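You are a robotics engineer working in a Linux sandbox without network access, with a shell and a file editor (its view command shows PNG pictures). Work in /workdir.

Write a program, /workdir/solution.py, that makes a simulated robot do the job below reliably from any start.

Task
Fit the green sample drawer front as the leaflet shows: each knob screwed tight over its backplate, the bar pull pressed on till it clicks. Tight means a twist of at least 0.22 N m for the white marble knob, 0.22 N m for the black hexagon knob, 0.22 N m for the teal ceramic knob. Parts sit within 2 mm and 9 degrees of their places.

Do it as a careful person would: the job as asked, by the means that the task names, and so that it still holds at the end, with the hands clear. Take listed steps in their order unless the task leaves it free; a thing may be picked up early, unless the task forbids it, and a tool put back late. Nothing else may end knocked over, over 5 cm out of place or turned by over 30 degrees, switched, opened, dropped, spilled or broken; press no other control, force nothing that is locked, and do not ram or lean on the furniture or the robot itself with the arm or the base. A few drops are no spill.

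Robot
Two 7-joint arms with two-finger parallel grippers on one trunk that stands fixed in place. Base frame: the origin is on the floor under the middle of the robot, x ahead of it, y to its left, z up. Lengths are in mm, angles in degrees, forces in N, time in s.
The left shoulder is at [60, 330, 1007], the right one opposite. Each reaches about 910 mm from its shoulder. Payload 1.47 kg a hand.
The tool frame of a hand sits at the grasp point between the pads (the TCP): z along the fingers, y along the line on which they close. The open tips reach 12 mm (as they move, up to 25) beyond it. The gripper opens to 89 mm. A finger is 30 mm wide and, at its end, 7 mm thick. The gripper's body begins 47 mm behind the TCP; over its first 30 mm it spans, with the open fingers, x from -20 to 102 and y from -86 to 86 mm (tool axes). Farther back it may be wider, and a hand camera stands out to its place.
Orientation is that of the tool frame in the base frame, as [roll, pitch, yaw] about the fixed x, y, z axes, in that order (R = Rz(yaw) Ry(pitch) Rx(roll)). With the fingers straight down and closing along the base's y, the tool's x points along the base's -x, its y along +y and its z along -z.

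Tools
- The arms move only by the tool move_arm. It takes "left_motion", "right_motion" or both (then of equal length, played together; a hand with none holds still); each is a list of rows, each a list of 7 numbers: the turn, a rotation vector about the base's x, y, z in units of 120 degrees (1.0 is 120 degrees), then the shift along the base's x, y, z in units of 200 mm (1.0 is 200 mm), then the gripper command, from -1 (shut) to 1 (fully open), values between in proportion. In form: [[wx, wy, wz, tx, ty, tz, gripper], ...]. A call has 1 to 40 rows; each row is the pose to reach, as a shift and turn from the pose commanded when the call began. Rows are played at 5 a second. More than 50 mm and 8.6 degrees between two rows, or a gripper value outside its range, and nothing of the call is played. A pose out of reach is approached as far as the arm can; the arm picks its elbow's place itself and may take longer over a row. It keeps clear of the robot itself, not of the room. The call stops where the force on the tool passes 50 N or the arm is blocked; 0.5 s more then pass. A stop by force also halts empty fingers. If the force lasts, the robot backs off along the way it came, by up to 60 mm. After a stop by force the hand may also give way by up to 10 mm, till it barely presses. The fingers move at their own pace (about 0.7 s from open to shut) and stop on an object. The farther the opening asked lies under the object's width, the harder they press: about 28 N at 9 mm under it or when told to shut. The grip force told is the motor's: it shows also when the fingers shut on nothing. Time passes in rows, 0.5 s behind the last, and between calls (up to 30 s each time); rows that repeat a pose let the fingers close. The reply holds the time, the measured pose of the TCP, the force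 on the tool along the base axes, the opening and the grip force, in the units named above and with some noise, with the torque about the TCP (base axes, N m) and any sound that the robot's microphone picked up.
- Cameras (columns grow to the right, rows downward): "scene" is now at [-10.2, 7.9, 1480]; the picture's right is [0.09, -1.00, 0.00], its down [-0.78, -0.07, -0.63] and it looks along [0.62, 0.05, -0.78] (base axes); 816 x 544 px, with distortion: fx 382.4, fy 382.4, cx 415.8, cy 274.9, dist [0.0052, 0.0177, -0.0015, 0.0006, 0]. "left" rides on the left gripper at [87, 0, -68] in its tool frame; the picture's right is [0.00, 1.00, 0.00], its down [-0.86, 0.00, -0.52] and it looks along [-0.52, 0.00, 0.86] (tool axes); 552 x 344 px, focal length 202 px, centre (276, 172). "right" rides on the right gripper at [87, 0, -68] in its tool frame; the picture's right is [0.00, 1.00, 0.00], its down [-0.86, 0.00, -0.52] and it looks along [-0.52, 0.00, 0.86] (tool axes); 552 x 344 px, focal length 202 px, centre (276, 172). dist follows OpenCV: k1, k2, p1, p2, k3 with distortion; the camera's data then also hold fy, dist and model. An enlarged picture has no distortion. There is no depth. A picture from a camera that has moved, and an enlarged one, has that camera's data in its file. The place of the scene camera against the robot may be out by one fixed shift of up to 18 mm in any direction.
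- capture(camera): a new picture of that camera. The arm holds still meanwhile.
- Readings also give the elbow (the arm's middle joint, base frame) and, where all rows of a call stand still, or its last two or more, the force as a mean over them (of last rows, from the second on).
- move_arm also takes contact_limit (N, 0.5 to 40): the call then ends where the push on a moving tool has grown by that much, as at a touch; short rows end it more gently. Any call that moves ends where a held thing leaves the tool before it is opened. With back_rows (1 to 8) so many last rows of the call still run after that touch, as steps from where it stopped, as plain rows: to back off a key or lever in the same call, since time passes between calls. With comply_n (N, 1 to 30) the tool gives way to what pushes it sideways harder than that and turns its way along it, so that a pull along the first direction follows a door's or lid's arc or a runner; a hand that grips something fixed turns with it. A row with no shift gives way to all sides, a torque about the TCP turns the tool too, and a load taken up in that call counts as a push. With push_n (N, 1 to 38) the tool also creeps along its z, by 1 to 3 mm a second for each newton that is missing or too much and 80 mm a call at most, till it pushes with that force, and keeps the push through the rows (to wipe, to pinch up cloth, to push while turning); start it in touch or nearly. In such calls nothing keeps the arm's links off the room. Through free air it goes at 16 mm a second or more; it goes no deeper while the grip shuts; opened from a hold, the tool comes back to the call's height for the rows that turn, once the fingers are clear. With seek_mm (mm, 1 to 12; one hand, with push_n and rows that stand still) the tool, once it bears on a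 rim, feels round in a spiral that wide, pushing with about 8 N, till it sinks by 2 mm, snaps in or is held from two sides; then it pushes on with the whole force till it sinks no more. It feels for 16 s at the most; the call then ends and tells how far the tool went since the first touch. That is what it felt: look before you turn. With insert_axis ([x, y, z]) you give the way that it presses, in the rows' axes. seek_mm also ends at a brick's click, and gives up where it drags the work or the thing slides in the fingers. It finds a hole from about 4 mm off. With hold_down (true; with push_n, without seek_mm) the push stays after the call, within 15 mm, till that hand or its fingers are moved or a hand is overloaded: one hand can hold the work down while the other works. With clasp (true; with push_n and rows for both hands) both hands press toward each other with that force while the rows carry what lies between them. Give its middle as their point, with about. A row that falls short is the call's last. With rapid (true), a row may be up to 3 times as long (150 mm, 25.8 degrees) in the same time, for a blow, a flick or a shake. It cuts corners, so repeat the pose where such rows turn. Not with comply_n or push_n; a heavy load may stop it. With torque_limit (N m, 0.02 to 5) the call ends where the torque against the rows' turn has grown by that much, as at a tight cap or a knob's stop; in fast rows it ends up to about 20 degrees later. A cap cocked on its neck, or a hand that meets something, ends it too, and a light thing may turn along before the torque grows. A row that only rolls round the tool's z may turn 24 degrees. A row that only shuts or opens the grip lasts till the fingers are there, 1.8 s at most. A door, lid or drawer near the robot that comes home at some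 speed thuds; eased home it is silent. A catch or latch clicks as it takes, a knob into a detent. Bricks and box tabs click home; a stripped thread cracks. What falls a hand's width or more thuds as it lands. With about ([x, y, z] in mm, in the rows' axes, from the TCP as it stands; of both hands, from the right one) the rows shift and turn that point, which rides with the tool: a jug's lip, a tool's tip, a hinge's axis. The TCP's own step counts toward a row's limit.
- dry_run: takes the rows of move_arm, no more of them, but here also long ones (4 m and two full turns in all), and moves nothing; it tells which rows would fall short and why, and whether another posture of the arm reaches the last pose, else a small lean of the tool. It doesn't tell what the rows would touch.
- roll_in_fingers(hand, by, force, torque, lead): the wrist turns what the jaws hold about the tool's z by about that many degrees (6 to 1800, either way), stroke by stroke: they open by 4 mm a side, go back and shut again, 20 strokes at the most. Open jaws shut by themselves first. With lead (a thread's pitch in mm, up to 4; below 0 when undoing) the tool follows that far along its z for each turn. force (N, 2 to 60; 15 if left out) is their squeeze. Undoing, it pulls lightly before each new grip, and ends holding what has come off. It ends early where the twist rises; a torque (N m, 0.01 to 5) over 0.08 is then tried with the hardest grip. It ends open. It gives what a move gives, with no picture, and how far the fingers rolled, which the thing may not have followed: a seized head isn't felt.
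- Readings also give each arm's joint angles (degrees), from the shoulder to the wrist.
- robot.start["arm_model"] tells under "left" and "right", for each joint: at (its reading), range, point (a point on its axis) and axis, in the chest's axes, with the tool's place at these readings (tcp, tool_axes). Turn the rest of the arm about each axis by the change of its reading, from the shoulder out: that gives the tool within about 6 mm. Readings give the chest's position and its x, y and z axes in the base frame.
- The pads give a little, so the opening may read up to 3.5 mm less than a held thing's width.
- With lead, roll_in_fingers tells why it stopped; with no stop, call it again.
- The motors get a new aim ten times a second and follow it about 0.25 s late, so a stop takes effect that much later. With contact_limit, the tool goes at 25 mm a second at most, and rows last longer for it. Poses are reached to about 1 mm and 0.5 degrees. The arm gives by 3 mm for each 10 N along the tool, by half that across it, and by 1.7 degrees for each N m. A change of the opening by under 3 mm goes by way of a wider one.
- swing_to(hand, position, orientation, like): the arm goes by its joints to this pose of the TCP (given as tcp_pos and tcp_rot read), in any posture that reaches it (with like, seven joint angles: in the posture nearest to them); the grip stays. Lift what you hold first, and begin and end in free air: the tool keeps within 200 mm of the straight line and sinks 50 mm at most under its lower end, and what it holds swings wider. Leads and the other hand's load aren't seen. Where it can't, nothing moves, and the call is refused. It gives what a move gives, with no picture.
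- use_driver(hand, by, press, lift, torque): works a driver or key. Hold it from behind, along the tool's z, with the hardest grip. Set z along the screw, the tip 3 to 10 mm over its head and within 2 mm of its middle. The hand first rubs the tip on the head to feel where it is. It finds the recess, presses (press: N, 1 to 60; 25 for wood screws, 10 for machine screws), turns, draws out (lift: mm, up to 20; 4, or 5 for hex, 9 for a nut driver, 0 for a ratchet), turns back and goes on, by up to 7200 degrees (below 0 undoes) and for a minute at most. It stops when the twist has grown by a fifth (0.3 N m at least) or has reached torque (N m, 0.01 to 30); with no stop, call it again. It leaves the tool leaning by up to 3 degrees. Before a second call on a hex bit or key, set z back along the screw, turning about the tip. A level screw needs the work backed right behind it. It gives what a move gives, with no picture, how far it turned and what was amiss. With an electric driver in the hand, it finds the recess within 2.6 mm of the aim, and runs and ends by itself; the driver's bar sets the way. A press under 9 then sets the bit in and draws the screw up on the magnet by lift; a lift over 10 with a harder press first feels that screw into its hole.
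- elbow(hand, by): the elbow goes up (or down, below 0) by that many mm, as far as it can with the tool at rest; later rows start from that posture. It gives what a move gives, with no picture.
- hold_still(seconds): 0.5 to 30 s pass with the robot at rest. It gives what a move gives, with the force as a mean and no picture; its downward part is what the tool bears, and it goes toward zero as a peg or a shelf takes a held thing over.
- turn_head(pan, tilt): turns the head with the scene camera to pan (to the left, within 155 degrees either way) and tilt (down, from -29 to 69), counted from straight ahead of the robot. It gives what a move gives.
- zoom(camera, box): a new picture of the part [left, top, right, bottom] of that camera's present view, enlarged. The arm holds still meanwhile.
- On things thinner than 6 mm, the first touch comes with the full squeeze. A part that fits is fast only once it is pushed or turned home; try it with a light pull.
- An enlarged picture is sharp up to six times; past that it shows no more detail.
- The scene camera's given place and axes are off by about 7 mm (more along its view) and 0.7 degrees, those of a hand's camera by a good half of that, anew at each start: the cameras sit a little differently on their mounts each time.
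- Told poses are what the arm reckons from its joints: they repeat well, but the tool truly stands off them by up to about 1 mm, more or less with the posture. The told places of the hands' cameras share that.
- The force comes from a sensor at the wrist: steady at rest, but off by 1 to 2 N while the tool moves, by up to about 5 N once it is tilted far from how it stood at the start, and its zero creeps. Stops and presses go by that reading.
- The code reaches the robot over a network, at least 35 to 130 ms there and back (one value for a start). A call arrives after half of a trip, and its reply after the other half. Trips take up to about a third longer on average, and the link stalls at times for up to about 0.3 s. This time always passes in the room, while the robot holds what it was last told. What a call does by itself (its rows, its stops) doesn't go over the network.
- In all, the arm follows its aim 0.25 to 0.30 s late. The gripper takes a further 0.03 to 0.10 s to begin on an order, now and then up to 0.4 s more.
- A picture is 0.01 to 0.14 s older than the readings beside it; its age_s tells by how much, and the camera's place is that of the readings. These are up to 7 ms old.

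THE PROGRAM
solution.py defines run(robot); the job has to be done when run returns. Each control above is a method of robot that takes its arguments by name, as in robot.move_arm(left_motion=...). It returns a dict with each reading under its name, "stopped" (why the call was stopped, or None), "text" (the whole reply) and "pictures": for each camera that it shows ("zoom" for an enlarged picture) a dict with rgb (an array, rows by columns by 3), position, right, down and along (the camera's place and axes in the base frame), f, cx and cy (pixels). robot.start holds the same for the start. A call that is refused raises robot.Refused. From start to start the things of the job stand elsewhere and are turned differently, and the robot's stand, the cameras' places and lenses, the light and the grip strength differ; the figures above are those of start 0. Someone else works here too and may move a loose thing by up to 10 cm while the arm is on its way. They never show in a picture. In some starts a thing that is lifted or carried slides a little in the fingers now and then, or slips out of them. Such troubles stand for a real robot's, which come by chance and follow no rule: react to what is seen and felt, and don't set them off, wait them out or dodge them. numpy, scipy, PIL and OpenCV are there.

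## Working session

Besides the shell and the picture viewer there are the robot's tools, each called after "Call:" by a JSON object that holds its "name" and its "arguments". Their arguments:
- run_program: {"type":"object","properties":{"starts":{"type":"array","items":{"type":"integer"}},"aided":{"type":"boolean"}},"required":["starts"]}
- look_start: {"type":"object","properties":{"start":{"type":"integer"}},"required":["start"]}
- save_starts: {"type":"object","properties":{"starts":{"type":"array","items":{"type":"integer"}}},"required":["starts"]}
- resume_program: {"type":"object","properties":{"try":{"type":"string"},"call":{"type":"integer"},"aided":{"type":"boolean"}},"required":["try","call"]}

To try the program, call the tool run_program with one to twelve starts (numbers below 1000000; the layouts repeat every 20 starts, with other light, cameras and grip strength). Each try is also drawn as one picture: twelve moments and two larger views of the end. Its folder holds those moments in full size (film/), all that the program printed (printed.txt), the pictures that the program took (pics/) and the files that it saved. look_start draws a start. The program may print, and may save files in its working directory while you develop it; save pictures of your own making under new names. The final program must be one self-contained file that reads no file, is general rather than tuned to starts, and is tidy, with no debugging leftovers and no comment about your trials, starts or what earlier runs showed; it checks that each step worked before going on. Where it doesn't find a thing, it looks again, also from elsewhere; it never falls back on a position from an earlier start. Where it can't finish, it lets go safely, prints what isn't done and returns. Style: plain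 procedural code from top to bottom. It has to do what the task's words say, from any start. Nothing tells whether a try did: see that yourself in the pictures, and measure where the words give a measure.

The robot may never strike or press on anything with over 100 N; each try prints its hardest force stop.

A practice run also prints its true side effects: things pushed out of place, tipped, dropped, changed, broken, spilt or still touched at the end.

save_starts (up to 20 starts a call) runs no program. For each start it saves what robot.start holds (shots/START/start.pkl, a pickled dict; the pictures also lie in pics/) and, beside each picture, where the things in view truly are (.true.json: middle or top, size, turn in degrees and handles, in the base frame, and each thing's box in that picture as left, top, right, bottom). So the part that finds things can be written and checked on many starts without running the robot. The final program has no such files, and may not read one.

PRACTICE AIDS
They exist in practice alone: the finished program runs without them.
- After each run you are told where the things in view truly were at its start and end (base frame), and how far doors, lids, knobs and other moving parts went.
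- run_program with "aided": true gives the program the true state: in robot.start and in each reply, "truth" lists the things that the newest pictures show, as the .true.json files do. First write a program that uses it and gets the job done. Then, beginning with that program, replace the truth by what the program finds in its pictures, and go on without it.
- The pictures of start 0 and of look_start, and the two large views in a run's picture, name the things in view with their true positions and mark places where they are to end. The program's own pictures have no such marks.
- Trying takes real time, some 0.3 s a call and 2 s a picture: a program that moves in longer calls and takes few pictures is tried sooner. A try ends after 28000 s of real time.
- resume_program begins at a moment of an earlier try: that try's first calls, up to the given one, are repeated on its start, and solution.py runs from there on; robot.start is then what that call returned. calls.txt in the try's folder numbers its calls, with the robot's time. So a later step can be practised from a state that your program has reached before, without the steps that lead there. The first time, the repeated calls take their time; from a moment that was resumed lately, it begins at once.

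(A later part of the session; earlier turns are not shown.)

```bash
cd /workdir; wc -l src/*.py; cat src/a_models.py
```

```text
  162 src/a_models.py
  390 src/b_vision.py
  490 src/c_robot.py
  384 src/d_job.py
 1426 total
"""Fits the green sample drawer front: three backplates, three knobs and the bar pull.

Lengths are in mm and angles in degrees. A pose is a 4 x 4 matrix. The drawer front's own frame
lies in the middle of its face, x away from the robot; a part's lies in the middle of its foot.
"""
import functools
import itertools

import cv2
import numpy as np
from scipy import ndimage
from scipy.optimize import least_squares
from scipy.spatial import ConvexHull, cKDTree
from scipy.spatial.transform import Rotation


# ---------------------------------------------------------------- geometry

def shift(x=0.0, y=0.0, z=0.0):
    pose = np.eye(4)
    pose[:3, 3] = x, y, z
    return pose


def turn(x=0.0, y=0.0, z=0.0):
    """The pose turned by this rotation vector."""
    pose = np.eye(4)
    pose[:3, :3] = cv2.Rodrigues(np.radians([x, y, z]))[0]
    return pose


def apply(pose, points):
    return np.asarray(points, float) @ pose[:3, :3].T + pose[:3, 3]


def inverse(pose):
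    return np.linalg.inv(pose)


def wrap(angle, period=360.0):
    return (angle + period / 2) % period - period / 2


def yaw_of(pose):
    return np.degrees(np.arctan2(-pose[0, 1], pose[1, 1]))


def tilt_of(pose):
    return np.degrees(np.arccos(np.clip(pose[2, 2], -1, 1)))


def lathe(profile, sides=32, phase=0.0, y=0.0):
    """The corners of a solid of revolution with this (radius, height) profile."""
    angles = np.radians(phase + np.arange(sides) * 360 / sides)
    return np.array([(r * np.cos(a), y + r * np.sin(a), z) for r, z in profile for a in angles])


def block(xs, ys, zs):
    return np.array(list(itertools.product(xs, ys, zs)), float)


def bevelled(x, y, low, high, bevel):
    return np.vstack([block((dx - x, x - dx), (dy - y, y - dy), (low + dz, high - dz))
                      for dx, dy, dz in bevel * (1 - np.eye(3))])


def stepped_line(inset):
    """The line that follows the edge of the nickel plate."""
    corner = np.array([(38, 8), (26, 8), (26, 14), (12, 14), (12, 20)]) - inset
    half = np.vstack([corner, corner[::-1] * (-1, 1)])
    return np.c_[np.vstack([half, -half]), np.full(20, 5.0)]


# ---------------------------------------------------------------- the things of the job

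FRONT = np.array([85.0, 180.0])         # half sizes of the drawer front
BORDER = np.array([77.6, 172.6])        # half sizes of the gold line on it
FRONT_HEIGHT = 24.0                     # of its face over the table
TALLEST_PART = 33.0
STUD_X, STUD_Y, STUD_HEIGHT = 33.4, 115.0, 16.0
PIN_X, PIN_Y, PIN_HEIGHT = -47.6, 48.0, 11.0
OCTAGON = 1 / np.cos(np.pi / 8)
THREAD_LEAD, THREAD_LENGTH = 1.0, 6.0
THREAD_EXTRA_TURN = 26.0                # a knob is tight this far past whole turns
TIGHTENING_TORQUE = 0.32                # N m; the job asks for 0.22 at least
RACK = np.array([50.0, 100.0])          # half sizes of the rack on which the backplates lie
LEAFLET_HALF_WIDTH, LEAFLET_HEIGHT, LEAFLET_DEPTH, LEAFLET_LEAN = 210.0, 265.0, 193.0, 27.0
LEAFLET_PICTURES = np.array([(23.0, -101.0, 45.3), (25.0, 101.0, 49.3)])    # the dark ones, from its foot

# The top faces of the drawer front with its studs, pins and jig, and those of the rack.
FRONT_TOPS = [block(*np.c_[-FRONT, FRONT], (0,)), block((-100, 100), (-195, 195), (-22,))]
FRONT_TOPS += [block((x, 100), (y, 195), (-10,)) * (*corner, 1)
               for x, y in ((51, 180), (85, 138)) for corner in itertools.product((-1, 1), repeat=2)]
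FRONT_TOPS += [lathe([(5, STUD_HEIGHT)], 8) + (STUD_X, y, 0) for y in (-STUD_Y, 0, STUD_Y)]
FRONT_TOPS += [lathe([(3, PIN_HEIGHT)], 8) + (PIN_X, y, 0) for y in (-PIN_Y, PIN_Y)]
RACK_TOPS = [block(*np.c_[-RACK, RACK], (5,))] + [block((-22, 22), (y - 10, y + 10), (15,)) for y in (-72, 0, 72)]


def make_grips(point, directions, width, depth, *uses):
    """Ways to hold a part. Each has a frame at the point between the pads, whose y is the line of
    closing, and tells how far the tips reach past that point and what it is good for besides
    moving the part: to 'fit' it, or to 'pass' it to the other hand."""
    return [dict(frame=shift(*point) @ turn(z=direction - 90), width=width, depth=depth, uses=uses)
            for direction in directions]


def make_part(kind, solids, seat, period, grips, rests, leans, lines=()):
    """solids: (material, corners of a convex piece); seat: its place on the drawer front;
    period: of its symmetry (0 if round); rests: the tilts at which it can lie; leans: further
    tilts where it lies against something; lines: its inlay."""
    corners = np.vstack([c for _, c in solids])
    return dict(kind=kind, solids=solids, seat=shift(*seat), period=period, grips=grips, rests=rests,
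                leans=leans, lines=lines, corners=corners, height=corners[:, 2].max(),
                radius=np.hypot(corners[:, 0], corners[:, 1]).max(),
                faces=[np.unique(ConvexHull(c).equations.round(5), axis=0) for _, c in solids])


def make_plate(solids, y, period, holds, inlay):
    grips = [grip for directions, width in holds
             for grip in make_grips((0, 0, 2.5), directions, width, 1.8, 'fit', 'pass')]
    hole = lathe([(7.5, 5)], 4, 45)
    return make_part('plate', solids, (STUD_X, y, 0), period, grips, (0, 180), (20, 42, 66),
                     [hole, inlay(2.4), inlay(3.4)])


def make_knob(material, head, y, period, width):
    grips = make_grips((0, 0, 22), range(0, 360, period or 15), width, 9, 'fit')
    grips += make_grips((0, 0, 5), range(0, 360, 15), 22, 5, 'pass')
    if period:
        grips += make_grips((0, 0, 22), range(period // 2, 360, period), 36, 9)
    solids = [(material, head), ('brass', lathe([(11, 0), (11, 14)]))]
    return make_part('knob', solids, (STUD_X, y, 5), period, grips, (0, 70, 90, 180), (30,))


def make_bar():
    solids = [('brass', bevelled(7, 65, 22, 33, 0.85))]
    grips = make_grips((0, 0, 27.5), (0, 180), 14, 6.5, 'fit')
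    for y in (-PIN_Y, PIN_Y):
        solids += [('brass', lathe(leg, 16, 0, y)) for leg in ([(8, 0), (8, 12), (5.5, 16)], [(5.5, 16), (5.5, 22)])]
        grips += make_grips((0, y, 7), (90, 270), 16, 5, 'pass')
    return make_part('bar', solids, (PIN_X, 0, 0), 180, grips, (0, 93, 180), (15, 35))


# In the order of the leaflet's steps.
PARTS = {
    'round brass backplate': make_plate(
        [('brass', lathe([(25.6, 0), (26, 0.4), (26, 4.6), (25.6, 5)], 48))], STUD_Y, 90,
        [(range(0, 360, 15), 52)], lambda inset: lathe([(26 - inset, 5)], 48)),
    'stepped nickel backplate': make_plate(
        [('nickel', bevelled(x, y, 0, 5, 0.4)) for x, y in ((38, 8), (26, 14), (12, 20))], 0, 180,
        [((90, 270), 40), ((0, 180), 76)], stepped_line),
    'copper octagon backplate': make_plate(
        [('copper', lathe([(25 * OCTAGON, 0.2), (25 * OCTAGON, 4.8)], 8, 22.5))], -STUD_Y, 90,
        [(range(0, 360, 45), 50)], lambda inset: lathe([((25 - inset) * OCTAGON, 5)], 8, 22.5)),
    'white marble knob': make_knob(
        'white', lathe([(15.6, 14), (17, 15.4), (17, 29.5), (16.5, 30.5), (15.5, 31)]), STUD_Y, 0, 34),
    'black hexagon knob': make_knob(
        'black', lathe([(17, 14), (18.5, 15.1), (18.5, 29.1), (14.2, 32)], 6), 0, 60, 32),
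    'teal ceramic knob': make_knob(
        'teal', lathe([(12, 14), (15.8, 14.8), (17.25, 16.4), (17.25, 26.4), (16.1, 28), (9, 33)]), -STUD_Y, 0, 34.5),
    'bar pull': make_bar(),
}
```

```bash
cd /workdir; cat src/c_robot.py
```

```text
# ---------------------------------------------------------------- the robot

# A hand's pose is kept here with its z toward the wrist and its x toward the camera, so that an
# unturned pose has the fingers straight down.
FLIP = turn(x=180)
SIDES = {'left': 1, 'right': -1}
SHOULDER = np.array([60.0, 330.0, 1007.0])
WRIST, REACH = 245.0, 722.5             # the wrist behind the grasp point, and its reach from the shoulder
FULL_OPENING = 89.0
PARKED = np.array([340.0, 430.0, 1120.0])
MEETING = np.array([470.0, 0.0, 150.0])     # where the hands pass a part, over the table
LOOK_HEIGHT = 55.0
STRIPS = (0, 380, -380)                 # of the table, from the middle of the drawer front
MOST_TRIES = 30                         # for each part


class Unfinished(Exception):
    """The job cannot go on."""


def call(job, control, **arguments):
    reply = getattr(job['robot'], control)(**arguments)
    job['readings'].update(reply)
    return reply


def hand_pose(job, hand):
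    pose = shift(*job['readings'][hand + '_tcp_pos'])
    pose[:3, :3] = Rotation.from_euler('xyz', job['readings'][hand + '_tcp_rot'], degrees=True).as_matrix()
    return pose @ FLIP


def tip_length(opening):
    """How far the fingertips reach past the grasp point."""
    return np.interp(opening, (0, 15, 25, 35, 45, 55, 70, 89), (24.8, 25.2, 25, 24.4, 23.5, 22.1, 18.6, 12))


def open_width(width):
    return min(width + (14 if width > 38 else 18), FULL_OPENING)


def bearing(hand, pose):
    return np.degrees(np.arctan2(pose[1, 3] - SIDES[hand] * SHOULDER[1], pose[0, 3] - SHOULDER[0]))


def turn_vector(pose):
    return Rotation.from_matrix(pose[:3, :3]).as_rotvec(degrees=True)


def way(hand, start, end, step, turn_step=6.0):
    """Poses on the straight way between two; the hand turns through the side away from the shoulder."""
    ends = []
    for pose in (start, end):
        yaw = bearing(hand, pose) + wrap(yaw_of(pose) - bearing(hand, pose))
        ends.append(np.r_[pose[:3, 3], yaw, turn_vector(turn(z=-yaw) @ pose)])
    change = ends[1] - ends[0]
    count = int(max(np.linalg.norm(change[:3]) / step, np.linalg.norm(change[3:]) / turn_step)) + 1
    return [shift(*v[:3]) @ turn(z=v[3]) @ turn(*v[4:]) for v in np.linspace(*ends, count + 1)[1:]]


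def rows_for(job, hand, poses):
    start = hand_pose(job, hand)
    grip = job['opening'][hand] / FULL_OPENING * 2 - 1
    rows = [[*turn_vector(pose @ inverse(start)) / 120, *(pose - start)[:3, 3] / 200, grip] for pose in poses]
    return {hand + '_motion': np.array(rows).tolist()}


def move(job, hand, target, step=40.0, **options):
    """Moves a hand straight to a pose. Returns why it was stopped, or None."""
    poses = way(hand, hand_pose(job, hand), target, step)
    for chunk in np.array_split(poses, (len(poses) - 1) // 24 + 1):
        between = inverse(hand_pose(job, hand)) @ chunk[0]
        if np.linalg.norm(between[:3, 3]) > 48 or np.linalg.norm(turn_vector(between)) > 8.4:
            return 'the arm has fallen behind'
        stopped = call(job, 'move_arm', **rows_for(job, hand, chunk), **options)['stopped']
        if stopped:
            return stopped
    return None


def stand(job, hand, rows, **options):
    return call(job, 'move_arm', **rows_for(job, hand, [hand_pose(job, hand)] * rows), **options)


def set_fingers(job, hand, opening):
    job['opening'][hand] = opening
    if abs(job['readings'][hand + '_opening'] - opening) > 1.5:
        stand(job, hand, 3)


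def rise(job, hand, by):
    return move(job, hand, shift(z=by) @ hand_pose(job, hand), 15)


def strain(hand, pose, most_pitch=71, most_roll=32):
    """How awkward a pose is for an arm; infinite where it is out of the question."""
    shoulder = SHOULDER * (1, SIDES[hand], 1)
    distance = np.linalg.norm(apply(pose, (0, 0, WRIST)) - shoulder)
    yaw = wrap(yaw_of(pose) - bearing(hand, pose))
    pitch, roll = np.degrees([np.arctan2(-pose[2, 0], pose[2, 2]), np.arcsin(np.clip(pose[2, 1], -1, 1))])
    if not (280 < distance < REACH and abs(yaw) < 160 and -most_pitch < pitch < 37 and abs(roll) < most_roll):
        return np.inf
    return (pitch / 15) ** 2 + (roll / 8) ** 2 + (yaw / 70) ** 2 + (max(distance - 660, 0) / 30) ** 2


def can_follow(job, hand, stations):
    """Whether the arm can go through these poses from where it is."""
    stations = [hand_pose(job, hand)] + stations
    poses = [pose for leg in zip(stations, stations[1:]) for pose in way(hand, *leg, 300, 45)]
    return 'fall short' not in job['robot'].dry_run(**rows_for(job, hand, poses))['text']


def swing_home(job, hand):
    """Takes an arm by its joints to its parking place, in a posture that suits work on the table."""
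    goal = dict(hand=hand, position=(PARKED * (1, SIDES[hand], 1)).tolist(), orientation=[180.0, 0.0, 0.0])
    try:
        call(job, 'swing_to', like=[-20, -20, 0, 110, 0, 90, -20 * SIDES[hand]], **goal)
    except job['robot'].Refused:
        call(job, 'swing_to', **goal)
    job['postures'][hand] = np.array(job['readings'][hand + '_joint angles'])


def park(job, hand):
    """Takes a hand out of the way, and unwinds its arm if that has got into an odd posture."""
    place = shift(*PARKED * (1, SIDES[hand], 1))
    if np.linalg.norm((hand_pose(job, hand) - place)[:3, 3]) > 30:
        rise(job, hand, max(0, job['table'] + 150 - hand_pose(job, hand)[2, 3]))
        travel(job, hand, place)
        if abs(job['readings'][hand + '_joint angles'] - job['postures'][hand]).max() > 60:
            swing_home(job, hand)


def other_hand(hand):
    return 'left' if hand == 'right' else 'right'


def use_hand(job, hand):
    park(job, other_hand(hand))


# ---------------------------------------------------------------- keeping clear of things

MAP_CORNER, MAP_CELL, MAP_SHAPE = np.array([100.0, -900.0]), 1.0, (1800, 1100)


def leaflet_slice(job, height, margin):
    """The corners of the leaflet and its stand at one height."""
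    near = height * np.tan(np.radians(LEAFLET_LEAN)) - margin
    side = LEAFLET_HALF_WIDTH + margin
    return apply(job['leaflet'], block((near, LEAFLET_DEPTH), (-side, side), (height,)))


def relief(job, margin, *without):
    """A map of how high things stand on the table, each widened by the margin."""
    solids = [apply(job['front']['scene'], top) for top in FRONT_TOPS]
    solids += [apply(pose, corners) for name, pose in job['poses'].items() if name not in without
               for _, corners in PARTS[name]['solids']]
    if job['rack'] is not None:
        solids += [apply(job['rack'], top) for top in RACK_TOPS]
    if job['leaflet'] is not None:
        solids += [leaflet_slice(job, height, 8) for height in np.arange(5, LEAFLET_HEIGHT + 10, 8)]
    heights = np.full(MAP_SHAPE, job['table'], np.float32)
    for corners in sorted(solids, key=lambda corners: corners[:, 2].max()):
        cells = ((corners[:, :2] - MAP_CORNER) / MAP_CELL).round().astype(np.int32)
        cv2.fillConvexPoly(heights, cv2.convexHull(cells), corners[:, 2].max())
    size = 2 * int(margin / MAP_CELL) + 1
    return cv2.dilate(heights, cv2.getStructuringElement(cv2.MORPH_ELLIPSE, (size, size)))


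def height_at(heights, points):
    cells = ((points[..., :2] - MAP_CORNER) / MAP_CELL).round().astype(int).clip(0, np.array(MAP_SHAPE[::-1]) - 1)
    return heights[cells[..., 1], cells[..., 0]]


def clearance(heights, pose, points):
    points = apply(pose, points)
    return (points[:, 2] - height_at(heights, points)).min()


def filled(xs, ys, zs, step):
    return block(*[np.linspace(low, high, int((high - low) / step) + 2) for low, high in (xs, ys, zs)])


@functools.lru_cache(None)
def hand_shape(narrow, wide):
    """Points that fill a hand whose fingers move between two openings."""
    tip = -tip_length(narrow)
    half = np.vstack([filled((-15, 15), (narrow / 2, wide / 2 + 7), (tip, tip + 17), 6),
                      filled((-15, 15), (narrow / 2, wide / 2 + 16), (tip + 17, tip + 47), 10),
                      filled((-20, 20), (0, wide / 2 + 42), (tip + 47, 77), 16),
                      filled((20, 104), (0, 28), (47, 120), 20),
                      filled((-50, 50), (0, 50), (85, 300), 30)])
    return np.vstack([half, half * (1, -1, 1)])


@functools.lru_cache(None)
def part_shape(name):
    """The corners of a part, and points on the lines between some of them."""
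    corners = [c[::max(1, len(c) // 25)] for _, c in PARTS[name]['solids']]
    between = [a + (a[::-1] - a) * share for a in corners for share in np.arange(0.1, 0.55, 0.1)]
    return np.vstack([PARTS[name]['corners'], *between])


def travel(job, hand, target):
    """Takes a hand to a pose over all that is in the way. A load is carried low and slowly."""
    name, held = job['held'].get(hand, (None, None))
    opening = round(job['readings'][hand + '_opening'])
    shape = hand_shape(opening, opening)
    if name:
        shape = np.vstack([shape, apply(held, part_shape(name))])
    heights = np.maximum(relief(job, 10, name), job['table'] + TALLEST_PART)
    start = hand_pose(job, hand)
    safe = max(pose[2, 3] - clearance(heights, pose, shape) for pose in [start] + way(hand, start, target, 8))
    safe += 7 if name else 15
    for station in [shift(z=max(0, safe - pose[2, 3])) @ pose for pose in (start, target)] + [target]:
        if np.abs(station - hand_pose(job, hand)).max() > 1.0 or station is target:
            stopped = move(job, hand, station, 18 if name else 40)
            if stopped or (name and not holds(job, hand)):
                return False
    return np.linalg.norm((hand_pose(job, hand) - target)[:3, 3]) < 4


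def holds(job, hand):
    return job['readings'][hand + '_opening'] > 8


# ---------------------------------------------------------------- looking

def take_view(job, camera):
    """A wide picture of a camera. The first one also tells its colour cast and where it sits."""
    picture = call(job, 'capture', camera=camera)['pictures'][camera]
    if camera not in job['cameras']:
        view = make_view(picture, 1.0)
        carrier = hand_pose(job, camera) if camera in SIDES else np.eye(4)
        job['cameras'][camera] = dict(view, pose=inverse(carrier) @ view['pose'], mount=np.eye(4),
                                      white=table_colour(picture))
    return make_view(picture, job['cameras'][camera]['white'], job['cameras'][camera]['mount'])


def zoom_view(job, camera, point, half):
    """An enlarged picture that shows at least this much to all sides of a point."""
    lens = job['cameras'][camera]
    carrier = hand_pose(job, camera) if camera in SIDES else np.eye(4)
    wide = dict(lens, pose=carrier @ lens['pose'] @ lens['mount'])
    size = np.array(lens['image'].shape[1::-1], float)
    depth = max(apply(inverse(wide['pose']), point)[2], 30)
    reach = size * np.clip(half * lens['f'] / depth / size[1], 1 / 12, 0.49)
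    centre = np.clip(project(wide, point), reach, size - reach)
    picture = call(job, 'zoom', camera=camera, box=[*map(float, centre - reach), *map(float, centre + reach)])
    return make_view(picture['pictures']['zoom'], lens['white'], lens['mount'])


def find_front(job):
    """Finds the drawer front with the head, which then stays as it is. Returns a close view of it."""
    for pan, tilt in ((0, 48), (25, 52), (-25, 52), (0, 62), (0, 35)):
        call(job, 'turn_head', pan=pan, tilt=tilt)
        job['cameras'].pop('scene', None)
        front = guess_front(take_view(job, 'scene'))
        if front is not None:
            view = zoom_view(job, 'scene', front[:3, 3], 220)
            fit = fit_border([view], snap_front([view], front), (20, 20, 20, 5), [1e-3] * 6)
            if fit:
                job['front']['scene'], job['table'] = fit[0], fit[0][2, 3] - FRONT_HEIGHT
                job['leaflet'] = find_leaflet(table_views(job), fit[0])
                return view
    raise Unfinished('the drawer front was not found')


def feel_front(job, hand, front):
    """The height of the drawer front's face, by a light touch of the shut fingertips."""
    spot = front @ shift(-35, SIDES[hand] * STUD_Y, tip_length(0))
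    set_fingers(job, hand, 0)
    travel(job, hand, shift(z=30) @ spot)
    touched = move(job, hand, shift(z=-25) @ spot, 2.5, contact_limit=3)
    rise(job, hand, 4)
    touched = touched and move(job, hand, shift(z=-8) @ hand_pose(job, hand), 0.6, contact_limit=2)
    height = hand_pose(job, hand)[2, 3] - tip_length(0)
    rise(job, hand, 50)
    return height if touched else None


def calibrate_hand(job, hand):
    """Finds how a hand's camera is mounted and where that arm has the drawer front."""
    use_hand(job, hand)
    side, front = SIDES[hand], job['front']['scene']
    for height in (115, 145):
        views = []
        set_fingers(job, hand, FULL_OPENING)
        for x, y, z, yaw in ((-60, 30, 0, 0), (-60, 30, 0, -100), (-30, 150, -15, -90),
                             (-30, 150, -15, 0), (-90, 150, -30, 60), (-90, 30, -30, 60)):
            travel(job, hand, front @ shift(x, side * y, height + z) @ turn(z=side * yaw))
            views.append(take_view(job, hand))
        mount_play = (5, 5, 5, 0.7, 0.7, 0.7)
        fit = fit_border(views, snap_front(views, front), (20, 20, 40, 3), mount_play)
        face = fit and feel_front(job, hand, fit[0])
        fit = face and fit_border(views, shift(z=face - fit[0][2, 3]) @ fit[0], (20, 20, 1e-3, 3), mount_play)
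        if fit:
            job['front'][hand], job['cameras'][hand]['mount'] = fit
            return
    raise Unfinished(f'the {hand} hand could not make out the drawer front')


def calibrate_head(job, view, front):
    """Corrects the scene camera's place so that it has the drawer front where a hand found it."""
    correction = front @ inverse(job['front']['scene'])
    mount = inverse(view['pose']) @ correction @ view['pose']
    fit = fit_border([dict(view, pose=view['pose'] @ mount)], front, [1e-3] * 4, (10, 10, 10, 0.7, 0.7, 0.7))
    job['cameras']['scene']['mount'] = mount @ fit[1] if fit else mount
    job['front']['scene'], job['table'] = front, front[2, 3] - FRONT_HEIGHT
    if job['leaflet'] is not None:
        job['leaflet'] = correction @ job['leaflet']


def follow_front(job, hand):
    """Notes where a hand over the drawer front now has it; the front has some play in its jig."""
    fit = fit_border([take_view(job, hand)], job['front'][hand], (3, 3, 1, 0.5), [1e-3] * 6, (6, 3, 2))
    if fit:
        job['front'][hand] = shift(z=(job['front'][hand] - fit[0])[2, 3]) @ fit[0]


def table_views(job, x=40):
    """Three views of the head across the table: its middle, its left and its right."""
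    return [zoom_view(job, 'scene', apply(job['front']['scene'], (x, y, 0)), 240) for y in STRIPS]


def heights_near(job, heights, point, half):
    """The heights in a square round a point, as far as a part may come to lie on them."""
    found = height_at(heights, point + filled((-half, half), (-half, half), (0, 0), 3))
    return np.where(found < job['table'] + FRONT_HEIGHT + 7, found, job['table'])


def settle(heights, part, pose, eye):
    """Slides a part along the line of sight until it lies on what is under its middle."""
    sight = middle(part, pose) - eye
    for drop in np.arange(-FRONT_HEIGHT - 2, FRONT_HEIGHT + 2):
        moved = shift(*sight * drop / -sight[2]) @ pose
        if apply(moved, part['corners'])[:, 2].min() < height_at(heights, middle(part, moved)) + 0.5:
            return moved
    return pose


def without_leaflet(job, view):
    """A view in which the leaflet's pictures aren't taken for parts."""
    if job['leaflet'] is None:
        return view
    side = LEAFLET_HALF_WIDTH + 3
    return cover(view, apply(job['leaflet'] @ turn(y=LEAFLET_LEAN), block((0,), (-side, side), (45, 300))))


def scan(job, view, name, tilts, centres, half):
    """The best match of a part in squares around these points, but not at places that have misled twice."""
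    part, heights, misleading = PARTS[name], relief(job, 4, *PARTS), job['misleading'][name]
    view = without_leaflet(job, view)
    for place, other in itertools.combinations(misleading, 2):
        if np.linalg.norm(place - other) < 25:
            view = cover(view, place + block(*[(-15, 15)] * 3))
    spots = [(*centre[:2], heights_near(job, heights, centre, half).mean(), half) for centre in centres]
    score, pose = search(view, part, attitudes(part, tilts), spots)
    return score, settle(heights, part, pose, view['pose'][:3, 3]) if score else None


def still_to_fit(job):
    return [name for name in PARTS if name not in job['fitted']]


def survey(job):
    """Looks over the table with the head and notes roughly where each loose part lies."""
    for hand in SIDES:
        park(job, hand)
    front, views = job['front']['scene'], functools.lru_cache(None)(functools.partial(table_views, job))
    for thing, pose in (('leaflet', find_leaflet(views(40), front)), ('rack', find_rack(views(40), front))):
        job[thing] = job[thing] if pose is None else pose
    far, near = ([apply(front, block(xs, (y - 95, y + 95), (0,))) for y in STRIPS] for xs in ((-100, 90, 280), (-280,)))
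    for name in still_to_fit(job):
        part, last = PARTS[name], job['poses'].pop(name, None)
        rounds = [(40, part['rests'][:1], far, 95), (40, part['rests'][1:], far, 95), (-230, part['rests'], near, 95)]
        if last is not None:
            tilts = part['rests'][:1] if part['kind'] == 'plate' else part['rests']
            rounds.insert(0, (40, tilts, [[middle(part, last)]] * 3, 40))
        best = (FAINT, None)
        for x, tilts, strips, half in rounds:
            for view, strip in zip(views(x), strips):
                best = best_of([best, scan(job, view, name, tilts, strip, half)])
            if best[0] > CLEAR:
                break
        if best[1] is not None:
            job['poses'][name] = best[1]


def sweep(job, name):
    """Looks for a part from above with the hands' cameras, all over the table."""
    front, heights, best = job['front']['scene'], relief(job, 20), (FAINT, None)
    for hand, y, x in itertools.product(SIDES, (90, 290, 490), (-200, -20, 160)):
        aim = front @ shift(x, SIDES[hand] * y)
        stations = [aim @ turn(z=yaw) @ turn(y=-lean) @ shift(0, 0, 130) for yaw in (0, -50, 50) for lean in (25, 40)]
        stations = [station for station in stations if strain(hand, station) < np.inf
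                    and clearance(heights, station, hand_shape(FULL_OPENING, FULL_OPENING)) > 20]
        if stations and best[0] < CLEAR:
            use_hand(job, hand)
            set_fingers(job, hand, FULL_OPENING)
            travel(job, hand, stations[0])
            centres = apply(aim, block((-110, 0, 110), (-110, 0, 110), (0,)))
            best = best_of([best, scan(job, take_view(job, hand), name, PARTS[name]['rests'], centres, 56)])
    if best[1] is not None:
        job['poses'][name] = best[1]


def locate(job, name):
    """Looks for a part with the head, then with the hands, then once more where it was given up."""
    for look in (survey, functools.partial(sweep, name=name), survey):
        look(job)
        if name in job['poses']:
            return
        if look is not survey:
            job['misleading'][name] = []
    raise Unfinished(f'the {name} is nowhere to be seen')


def setbacks_near(job, pose):
    """How often something has gone wrong with a hand close to this pose."""
    return sum(np.linalg.norm((pose - other)[:3, 3]) < 30 and np.linalg.norm(turn_vector(pose @ inverse(other))) < 35
               for other in job['setbacks'])


def steadiness(heights, name, pose):
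    """How well a part could lie in a pose: 1 if it is borne on all sides of its middle."""
    points = apply(pose, part_shape(name))
    gaps = points[:, 2] - height_at(heights, points)
    sides = (points - middle(PARTS[name], pose)) @ lathe([(1, 0)], 12).T > -3
    hovering = max(gaps[side].min() for side in sides.T)
    return np.interp(hovering, (2.5, 8), (1, 0.55)) * np.interp(gaps.min(), (-5, -2), (0.88, 1))


def measure(job, view, name):
    """The score and the pose of a part near its noted place, however it lies there."""
    part, expected, heights = PARTS[name], job['poses'][name], relief(job, 1, name)
    centre, view = middle(part, expected), without_leaflet(job, view)
    levels, counts = np.unique(heights_near(job, heights, centre, 45), return_counts=True)
    spots = [(*centre[:2], level, 30) for level in levels[counts > 0.03 * counts.sum()]]
    matches = []
    for leans in ((0,), part['leans']):
        found = [match for match in [search(view, part, attitudes(part, part['rests'], leans), spots)] if match[0]]
        for start in [expected] + [pose for _, pose in found]:
            score, pose = refine(view, part, start, (5, 5, 6, 15, 15, 15))
            found.append((0.97 * score * trust(pose), pose))
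        matches += [(score * steadiness(heights, name, pose), pose) for score, pose in found]
        if best_of(matches)[0] > (0.85 if part['kind'] == 'plate' else 0.65):
            break
    return best_of(matches)


def look_at(job, hands, name):
    """Measures a part from close by with the camera of one of these hands. Returns that hand, or
    None if the part isn't where it was thought to be."""
    part, heights, stations = PARTS[name], relief(job, 10), []
    centre = middle(part, job['poses'][name])
    for hand, yaw, lean, back, up in itertools.product(
            hands, range(-120, 121, 30), (0, 15, 30, 45), (0, 35), (75, 115)):
        station = shift(*centre) @ turn(z=yaw) @ turn(y=-lean) @ shift(-back, 0, up + 0.3 * part['radius'])
        if clearance(heights, station, hand_shape(FULL_OPENING, FULL_OPENING)) > 15:
            cost = strain(hand, station) + back / 30 + up / 20 + 4 * setbacks_near(job, station)
            stations.append((cost, hand, station))
    cost, hand, station = min(stations, key=lambda entry: entry[0], default=(np.inf, None, None))
    if cost < np.inf:
        use_hand(job, hand)
        set_fingers(job, hand, FULL_OPENING)
        travel(job, hand, station)
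        score, pose = measure(job, zoom_view(job, hand, centre, part['radius'] + 30), name)
        if score > CLEAR:
            job['poses'][name] = pose
            return hand
        job['setbacks'].append(station)
    job['misleading'][name].append(centre)
    return None


def look_in_hand(job, hand):
    """Measures how the part has shifted and turned between the fingers, if it can be made out."""
    name, held = job['held'][hand]
    part, tool = PARTS[name], hand_pose(job, hand)
    view = zoom_view(job, hand, middle(part, tool @ held), part['radius'] + 8)
    best = (0.9 * CLEAR, tool @ held)
    for x, z in ((0, 0), (0, -4), (-5, 0), (5, 0), (0, -8)):
        best = best_of([best, refine(view, part, tool @ shift(x, 0, z) @ held, (3, 0.4, 2, 1.5, 4, 1.5), tool[:3, :3])])
        if best[0] > 0.75:
            break
    seen = inverse(tool) @ best[1]
    job['held'][hand] = name, shift(y=(middle(part, held) - middle(part, seen))[1]) @ seen
```

```bash
cd /workdir; cat src/d_job.py
```

```text
# ---------------------------------------------------------------- planning a hold

def seat_of(job, hand, name):
    return job['front'][hand] @ PARTS[name]['seat']


def possible_holds(name, pose):
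    """All holds on a part as it lies that an arm could take, the easiest first."""
    part, found = PARTS[name], []
    for grip, lean in itertools.product(part['grips'], range(-180, 180, 5)):
        frame = grip['frame'] @ turn(y=lean)
        if (pose @ frame)[2, 2] < 0.7:
            continue
        for hand in SIDES:
            for share, slide in itertools.product((1, 0.55, 0.2), (0, -6, 6, -12, 12)):
                tool = frame @ shift(slide, 0, tip_length(grip['width']) - share * grip['depth'])
                cost = strain(hand, shift(z=30) @ pose @ tool)
                if cost == np.inf:
                    break
                cost += (lean / 35) ** 2 + 5 * (1 - share) + abs(slide) / 4 + 3 * grip['spare']
                found.append(dict(grip, hand=hand, lean=lean, tool=tool, cost=cost + 3 * (grip['width'] > 60)))
    return sorted(found, key=lambda hold: hold['cost'])


def hold_is_clear(name, pose, hold, heights):
    """Whether the open fingers come down round a part without meeting it or anything else."""
    narrow, wide = hold['width'], open_width(hold['width'])
    fingers = apply(hold['tool'], hand_shape(wide, wide))
    if any(((fingers @ faces[:, :3].T + faces[:, 3]).max(1) < 1).any() for faces in PARTS[name]['faces']):
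        return False
    return clearance(heights, pose @ hold['tool'], hand_shape(narrow, wide)) > -0.3


def seat_places(job, name, hold, heights):
    """The hand's poses that put a part, held in this way, into its seat, with their costs."""
    if hold['lean'] or hold['spare']:
        return []
    part, hand = PARTS[name], hold['hand']
    seat = seat_of(job, hand, name) @ turn(z=THREAD_EXTRA_TURN * (part['kind'] == 'knob'))
    shape = hand_shape(hold['width'], open_width(hold['width']))
    places = [seat @ turn(z=yaw) @ hold['tool'] for yaw in range(0, 360, part['period'] or 30)]
    taken = yaw_of(job['poses'][name] @ hold['tool'])
    return [(strain(hand, shift(z=15) @ place) + abs(wrap(yaw_of(place) - taken)) / 90, place)
            for place in places if clearance(heights, place, shape) > -2]


def free_spots(job, name, heights):
    """Level spots where a part can be put down for a new hold, with their costs."""
    part, front = PARTS[name], job['front']['scene']
    fitters = [hand for hand in SIDES if strain(hand, seat_of(job, hand, name) @ shift(z=55)) < np.inf]
    spots = []
    for x, y in itertools.product((-25, -45, -145), range(-140, 141, 20)):
        spot = front @ shift(x, y, 0 if abs(x) < FRONT[0] else -FRONT_HEIGHT)
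        footprint = apply(spot, filled((-30, 30), (-part['radius'] - 12, part['radius'] + 12), (0, 0), 5))
        cost = min([strain(hand, spot @ shift(z=90)) for hand in fitters], default=np.inf)
        if cost < np.inf and abs(height_at(heights, footprint) - spot[2, 3]).max() < 1:
            distance = np.linalg.norm((spot - front @ part['seat'])[:2, 3])
            spots.append((cost + distance / 200 + 2 * (abs(x) > FRONT[0]), spot))
    return sorted(spots, key=lambda spot: spot[0])


def spare_places(name, hold, heights, spots, tilts):
    """The hand's poses that put a part down on a free spot at one of these tilts, with their costs."""
    part, hand = PARTS[name], hold['hand']
    shape = hand_shape(hold['width'], open_width(hold['width']))
    places = []
    for tilt in [tilt for tilt in tilts if -71 < wrap(hold['lean'] + tilt) < 37]:
        for (cost, spot), yaw in itertools.product(spots, (0, -40, 40, -90, 90)):
            attitude = turn(z=yaw) @ turn(y=hold['lean'] + tilt) @ inverse(hold['tool'])
            pose = resting(part, attitude, *spot[:3, 3])
            place = pose @ hold['tool']
            cost += strain(hand, shift(z=30) @ place) - pose[0, 2]
            if cost == np.inf or (tilt_of(pose) > 5) != (tilt != 0) or np.ptp(apply(pose, part['corners'])[:, 2]) > 80:
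                continue
            drop = max(0, 0.5 - clearance(heights, place, shape))
            if drop < (16 if part['kind'] == 'bar' else 2) and clearance(heights, pose, part_shape(name)) > -1:
                places.append((cost + drop / 4, shift(z=drop) @ place))
    return places


def make_plan(job, name):
    """Chooses a hold and where it takes the part: into its seat if that can be done, else upright
    onto a free spot, else, for a toppled part, onto its side there. None if nothing can be done."""
    part, pose = PARTS[name], job['poses'][name]
    holds_by_cost = possible_holds(name, pose)
    roomy, tight = relief(job, 7, name), relief(job, 2, name)
    spots = free_spots(job, name, tight)
    aside = 75 if part['kind'] == 'plate' else 90
    goals = [None, (0,)] + [(-aside, aside)] * int(tilt_of(pose) > 45)
    for tilts, heights in itertools.product(goals, (roomy, tight)):
        plans = []
        for hold in holds_by_cost:
            if len(plans) >= 8:
                break
            if not setbacks_near(job, pose @ hold['tool']) and hold_is_clear(name, pose, hold, heights):
                places = (spare_places(name, hold, tight, spots, tilts) if tilts
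                          else seat_places(job, name, hold, tight))
                plans += [dict(hold, place=place, seats=not tilts, cost=hold['cost'] + cost)
                          for cost, place in sorted(places, key=lambda place: place[0])[:2] if cost < np.inf]
        for plan in sorted(plans, key=lambda plan: plan['cost']):
            take = pose @ plan['tool']
            over = shift(z=35) @ take
            if can_follow(job, plan['hand'], [over, take, over, shift(z=20) @ plan['place'], plan['place']]):
                return plan
    return None


# ---------------------------------------------------------------- taking and putting down

def drag_clear(job, name):
    """Drags a part that offers no hold toward open ground, with the shut fingertips on top of it."""
    part, pose = PARTS[name], job['poses'][name]
    heights, crowding = relief(job, 2, name), relief(job, 25, name)
    points, centre = apply(pose, part_shape(name)), middle(part, pose)
    top = shift(*centre[:2], points[np.hypot(*(points - centre)[:, :2].T) < 15, 2].max())
    drags = []
    for direction in range(0, 360, 15):
        steps = [turn(z=direction) @ shift(length) @ turn(z=-direction) for length in (0, 15, 30, 45, 60)]
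        climb = -min(0, *(clearance(heights, step @ pose, part_shape(name)) for step in steps[1:]))
        ground = np.minimum(height_at(crowding, apply(steps[-1], points)) - points[:, 2].min(), 30).clip(0).mean()
        for hand, yaw, lean in itertools.product(SIDES, range(-90, 91, 30), (0, -20, -40)):
            start = top @ turn(z=yaw) @ turn(y=lean) @ shift(z=tip_length(0))
            cost = climb + ground / 3 + (strain(hand, start) + strain(hand, steps[-1] @ start)) / 4
            if cost < np.inf and all(clearance(heights, step @ start, hand_shape(0, 0)) > -1 for step in steps):
                drags.append((cost + 5 * setbacks_near(job, steps[-1] @ start), hand, start, steps[-1]))
    if not drags:
        raise Unfinished(f'the {name} lies where no hand can get at it')
    _, hand, start, step = min(drags, key=lambda drag: drag[0])
    use_hand(job, hand)
    set_fingers(job, hand, 0)
    travel(job, hand, shift(z=apply(pose, part['corners'])[:, 2].max() - top[2, 3] + 8) @ start)
    if move(job, hand, shift(z=-12) @ start, 2, contact_limit=3):
        move(job, hand, step @ hand_pose(job, hand), 3, push_n=5)
    rise(job, hand, LOOK_HEIGHT)
    job['setbacks'].append(step @ start)


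def take(job, name, plan):
    """Closes the fingers on a part. False if they meet something on the way or close on nothing."""
    hand, part, pose = plan['hand'], PARTS[name], job['poses'][name]
    target, seen_from = pose @ plan['tool'], hand_pose(job, hand)
    tips = apply(target, hand_shape(plan['width'], plan['width']))[:, 2].min()
    use_hand(job, hand)
    set_fingers(job, hand, open_width(plan['width']))
    above = apply(pose, part['corners'])[:, 2].max() + 6 - tips
    if travel(job, hand, shift(z=above) @ target):
        move(job, hand, target, 4, contact_limit=5)
        if np.linalg.norm((hand_pose(job, hand) - target)[:3, 3]) < 2.5:
            set_fingers(job, hand, 0)
            if abs(job['readings'][hand + '_opening'] - plan['width'] + 1) < 4:
                held = inverse(hand_pose(job, hand)) @ pose
                job['held'][hand] = name, shift(y=inverse(plan['tool'])[1, 3] - held[1, 3]) @ held
                job['misleading'][name], job['setbacks'] = [], []
                return True
            set_fingers(job, hand, open_width(plan['width']))
    rise(job, hand, LOOK_HEIGHT)
    job['setbacks'] += [target, seen_from]
    return False


def let_go(job, hand):
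    """Opens the fingers, notes where the part then is and lifts the hand clear of it."""
    name, held = job['held'].pop(hand)
    job['poses'][name] = hand_pose(job, hand) @ held
    set_fingers(job, hand, open_width(max(job['readings'][hand + '_opening'], 14)))
    rise(job, hand, LOOK_HEIGHT)


def put_down(job, name, plan):
    """Carries a part to a free spot and sets it down gently. False if it is lost on the way."""
    hand, pose = plan['hand'], plan['place'] @ inverse(plan['tool'])
    arrived = travel(job, hand, shift(z=12) @ plan['place'])
    if arrived:
        look_in_hand(job, hand)
        held = job['held'][hand][1]
        place = plan['place'] if abs(plan['lean']) > 55 else pose @ inverse(held)
        sunk = apply(pose, part_shape(name))[:, 2].min() - apply(place @ held, part_shape(name))[:, 2].min()
        move(job, hand, shift(z=sunk + 5) @ place, 10)
        move(job, hand, shift(z=sunk - 2.5) @ place, 1.2, contact_limit=3)
    kept = holds(job, hand)
    let_go(job, hand)
    return arrived and kept


# ---------------------------------------------------------------- fitting

def foot_height(job, hand):
    """How high the foot of the held part is over the drawer front."""
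    return (inverse(job['front'][hand]) @ hand_pose(job, hand) @ job['held'][hand][1])[2, 3]


def line_up(job, hand, pose):
    """Brings the held part to a pose, as closely as the arm can."""
    target = pose @ inverse(job['held'][hand][1])
    for _ in range(2):
        move(job, hand, target, 10)
        if np.linalg.norm((hand_pose(job, hand) - target)[:2, 3]) < 0.6:
            break


def insert(job, name, plan):
    """Carries a part over its stud or pins and lowers it onto them. False if it doesn't go on."""
    hand, kind = plan['hand'], PARTS[name]['kind']
    on_face = plan['place'] @ inverse(plan['tool']) @ shift(z=-PARTS[name]['seat'][2, 3])
    top = PIN_HEIGHT if kind == 'bar' else STUD_HEIGHT
    bottom = {'plate': 0, 'knob': PARTS[name]['seat'][2, 3] + THREAD_LENGTH, 'bar': 1}[kind]
    if not travel(job, hand, on_face @ shift(z=STUD_HEIGHT + 7) @ inverse(job['held'][hand][1])):
        return False
    if kind == 'knob' and plate_has_moved(job, hand, name):
        return False
    for attempt in range(3):
        look_in_hand(job, hand)
        line_up(job, hand, on_face @ shift(z=top + 3))
        move(job, hand, shift(z=bottom - 3 - foot_height(job, hand)) @ hand_pose(job, hand), 1.5, contact_limit=6)
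        if holds(job, hand):
            stand(job, hand, 5, push_n=5)
        if attempt and holds(job, hand) and foot_height(job, hand) > bottom + 2:
            stand(job, hand, 5, push_n=8, seek_mm=4)
        if not holds(job, hand):
            return False
        if foot_height(job, hand) < bottom + 2:
            return True
        rise(job, hand, top + 10 - foot_height(job, hand))
    return False


def in_seat(job, hand, name):
    """Whether a part sits in its place, as the hand's camera sees it; None if it can't be made out."""
    part, seat = PARTS[name], seat_of(job, hand, name)
    view = zoom_view(job, hand, middle(part, seat), part['radius'] + 15)
    starts = [seat @ turn(z=yaw) for yaw in range(0, part['period'] or 1, 15)] + [job['poses'][name]]
    play = (2, 2, 3, 1, 1, 15) if part['kind'] == 'knob' else (3, 3, 4, 8, 8, 8)
    score, pose = best_of(refine(view, part, start, play) for start in starts)
    if score < CLEAR:
        return None
    job['poses'][name] = pose
    gap, tilt, yaw = offsets(part, pose, seat)
    return bool(np.hypot(*gap[:2]) < 2 and abs(gap[2]) < 2.5 and tilt < 5 and (abs(yaw) < 7 or part['kind'] == 'knob'))


def confirm_seat(job, hand, name):
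    """Looks whether a part that was let go sits in its place; if not, also from two other sides."""
    set_fingers(job, hand, FULL_OPENING)
    over = hand_pose(job, hand)
    for yaw in (0, 35, -35):
        if yaw:
            travel(job, hand, over @ turn(z=yaw) @ shift(-15, 0, 10))
        if in_seat(job, hand, name):
            return True
    return False


def plate_has_moved(job, hand, knob):
    """Looks at the backplate under a knob that is about to go on, and notes if it needs fitting anew."""
    plate = next(name for name, part in PARTS.items()
                 if part['kind'] == 'plate' and part['seat'][1, 3] == PARTS[knob]['seat'][1, 3])
    if in_seat(job, hand, plate) is False:
        job['fitted'].remove(plate)
    return plate not in job['fitted']


def screw_tight(job, name, plan):
    """Turns a knob that sits on its stud until the twist reaches the tightening torque. The thread
    is started before the fingers first open."""
    hand, seat = plan['hand'], seat_of(job, plan['hand'], name)
    job['poses'][name] = hand_pose(job, hand) @ job['held'].pop(hand)[1]
    axis = shift(*job['poses'][name][:3, 3])
    stroke = [axis @ turn(z=-angle) @ inverse(axis) @ hand_pose(job, hand) for angle in range(6, 61, 6)]
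    call(job, 'move_arm', **rows_for(job, hand, stroke), torque_limit=0.15)
    set_fingers(job, hand, plan['width'] + 12)
    pad_height = PARTS[name]['grips'][0]['frame'][2, 3] - plan['depth'] + tip_length(plan['width'])
    for turned in range(0, int(360 * (THREAD_LENGTH / THREAD_LEAD + 4)), 840):
        left_to_go = max(THREAD_LENGTH - THREAD_LEAD * turned / 360, 0)
        yaw = yaw_of(hand_pose(job, hand))
        move(job, hand, shift(*apply(seat, (0, 0, left_to_go + pad_height))) @ turn(z=yaw), 5, contact_limit=8)
        stopped = call(job, 'roll_in_fingers', hand=hand, by=840, lead=THREAD_LEAD, torque=TIGHTENING_TORQUE)['stopped']
        if stopped:
            break
    set_fingers(job, hand, open_width(plan['width']))
    rise(job, hand, LOOK_HEIGHT)
    return 'rose to the torque' in str(stopped)


def press_home(job, name, plan):
    """Presses the bar pull on until it clicks, and tries it with a light pull. If it isn't fast
    then, it is pressed harder with the fingertips, and has to be tried again."""
    hand, start = plan['hand'], hand_pose(job, plan['hand'])
    stand(job, hand, 8, push_n=15)
    fast = move(job, hand, shift(z=15) @ hand_pose(job, hand), 0.7, contact_limit=5) and holds(job, hand)
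    if not fast:
        move(job, hand, shift(z=-2) @ start, 1.5, contact_limit=6)
    let_go(job, hand)
    if not fast:
        top = plan['place'] @ inverse(plan['tool']) @ shift(z=PARTS[name]['height'] + tip_length(0))
        top[:3, :3] = plan['place'][:3, :3]
        set_fingers(job, hand, 0)
        move(job, hand, shift(z=PIN_HEIGHT + 5) @ top, 15, contact_limit=5)
        move(job, hand, shift(z=-3) @ top, 1.5, contact_limit=5)
        if hand_pose(job, hand)[2, 3] < top[2, 3] + PIN_HEIGHT - 3:
            stand(job, hand, 8, push_n=28)
        rise(job, hand, LOOK_HEIGHT)
    return bool(fast)


def fasten(job, name, plan):
    """Makes a part that is on its stud or pins fast, lets go of it and checks its seat."""
    kind = PARTS[name]['kind']
    if kind == 'plate':
        let_go(job, plan['hand'])
    fast = kind == 'plate' or (screw_tight if kind == 'knob' else press_home)(job, name, plan)
    return confirm_seat(job, plan['hand'], name) and fast


def give_back(job, name, plan):
    """Puts a part that is still in the hand down on a free spot. False if it is lost."""
    heights = relief(job, 2, name)
    places = spare_places(name, plan, heights, free_spots(job, name, heights), (0,))
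    if holds(job, plan['hand']) and places:
        return put_down(job, name, dict(plan, place=min(places, key=lambda place: place[0])[1]))
    let_go(job, plan['hand'])
    return False


def advance(job, name):
    """Takes a part one step on: into its place, or onto a free spot where it needs another hold or
    the other hand. Returns whether it is still known where the part is."""
    part, hands = PARTS[name], list(SIDES)
    for _ in range(2):
        hand = look_at(job, hands, name)
        plan = hand and make_plan(job, name)
        if plan is None or plan['hand'] == hand:
            break
        hands = [plan['hand']]
    if hand and plan is None:
        drag_clear(job, name)
    if plan is None or not take(job, name, plan):
        return False
    if not plan['seats']:
        return put_down(job, name, plan)
    is_on = part['kind'] != 'plate' and alike(part, job['poses'][name], seat_of(job, hand, name), 8, 181)
    if not (is_on or insert(job, name, plan)):
        return give_back(job, name, plan)
    if fasten(job, name, plan):
        job['fitted'].append(name)
        print('Fitted:', name)
    return True


def fit_parts(job):
    """Fits the parts in the leaflet's order. One that is lost or was moved is looked for again."""
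    tries, known = dict.fromkeys(PARTS, 0), True
    while still_to_fit(job):
        name = still_to_fit(job)[0]
        tries[name] += 1
        if tries[name] > MOST_TRIES:
            raise Unfinished(f'the {name} would not go into its place')
        if not known or name not in job['poses']:
            locate(job, name)
        known = advance(job, name)


def run(robot):
    job = dict(robot=robot, readings=dict(robot.start), opening=dict.fromkeys(SIDES, FULL_OPENING),
               cameras={}, front={}, table=None, leaflet=None, rack=None, poses={}, held={}, fitted=[],
               postures={}, setbacks=[], misleading={name: [] for name in PARTS})
    try:
        for hand in SIDES:
            swing_home(job, hand)
        view = find_front(job)
        for hand in SIDES:
            calibrate_hand(job, hand)
        calibrate_head(job, view, job['front']['right'])
        survey(job)
        fit_parts(job)
    except (Unfinished, robot.Refused) as trouble:
        print('Stopped:', trouble)
        print('Not done:', ', '.join(still_to_fit(job)))
    for hand in list(job['held']):
        let_go(job, hand)
    if job['table'] is not None:
        for hand in SIDES:
            park(job, hand)
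```

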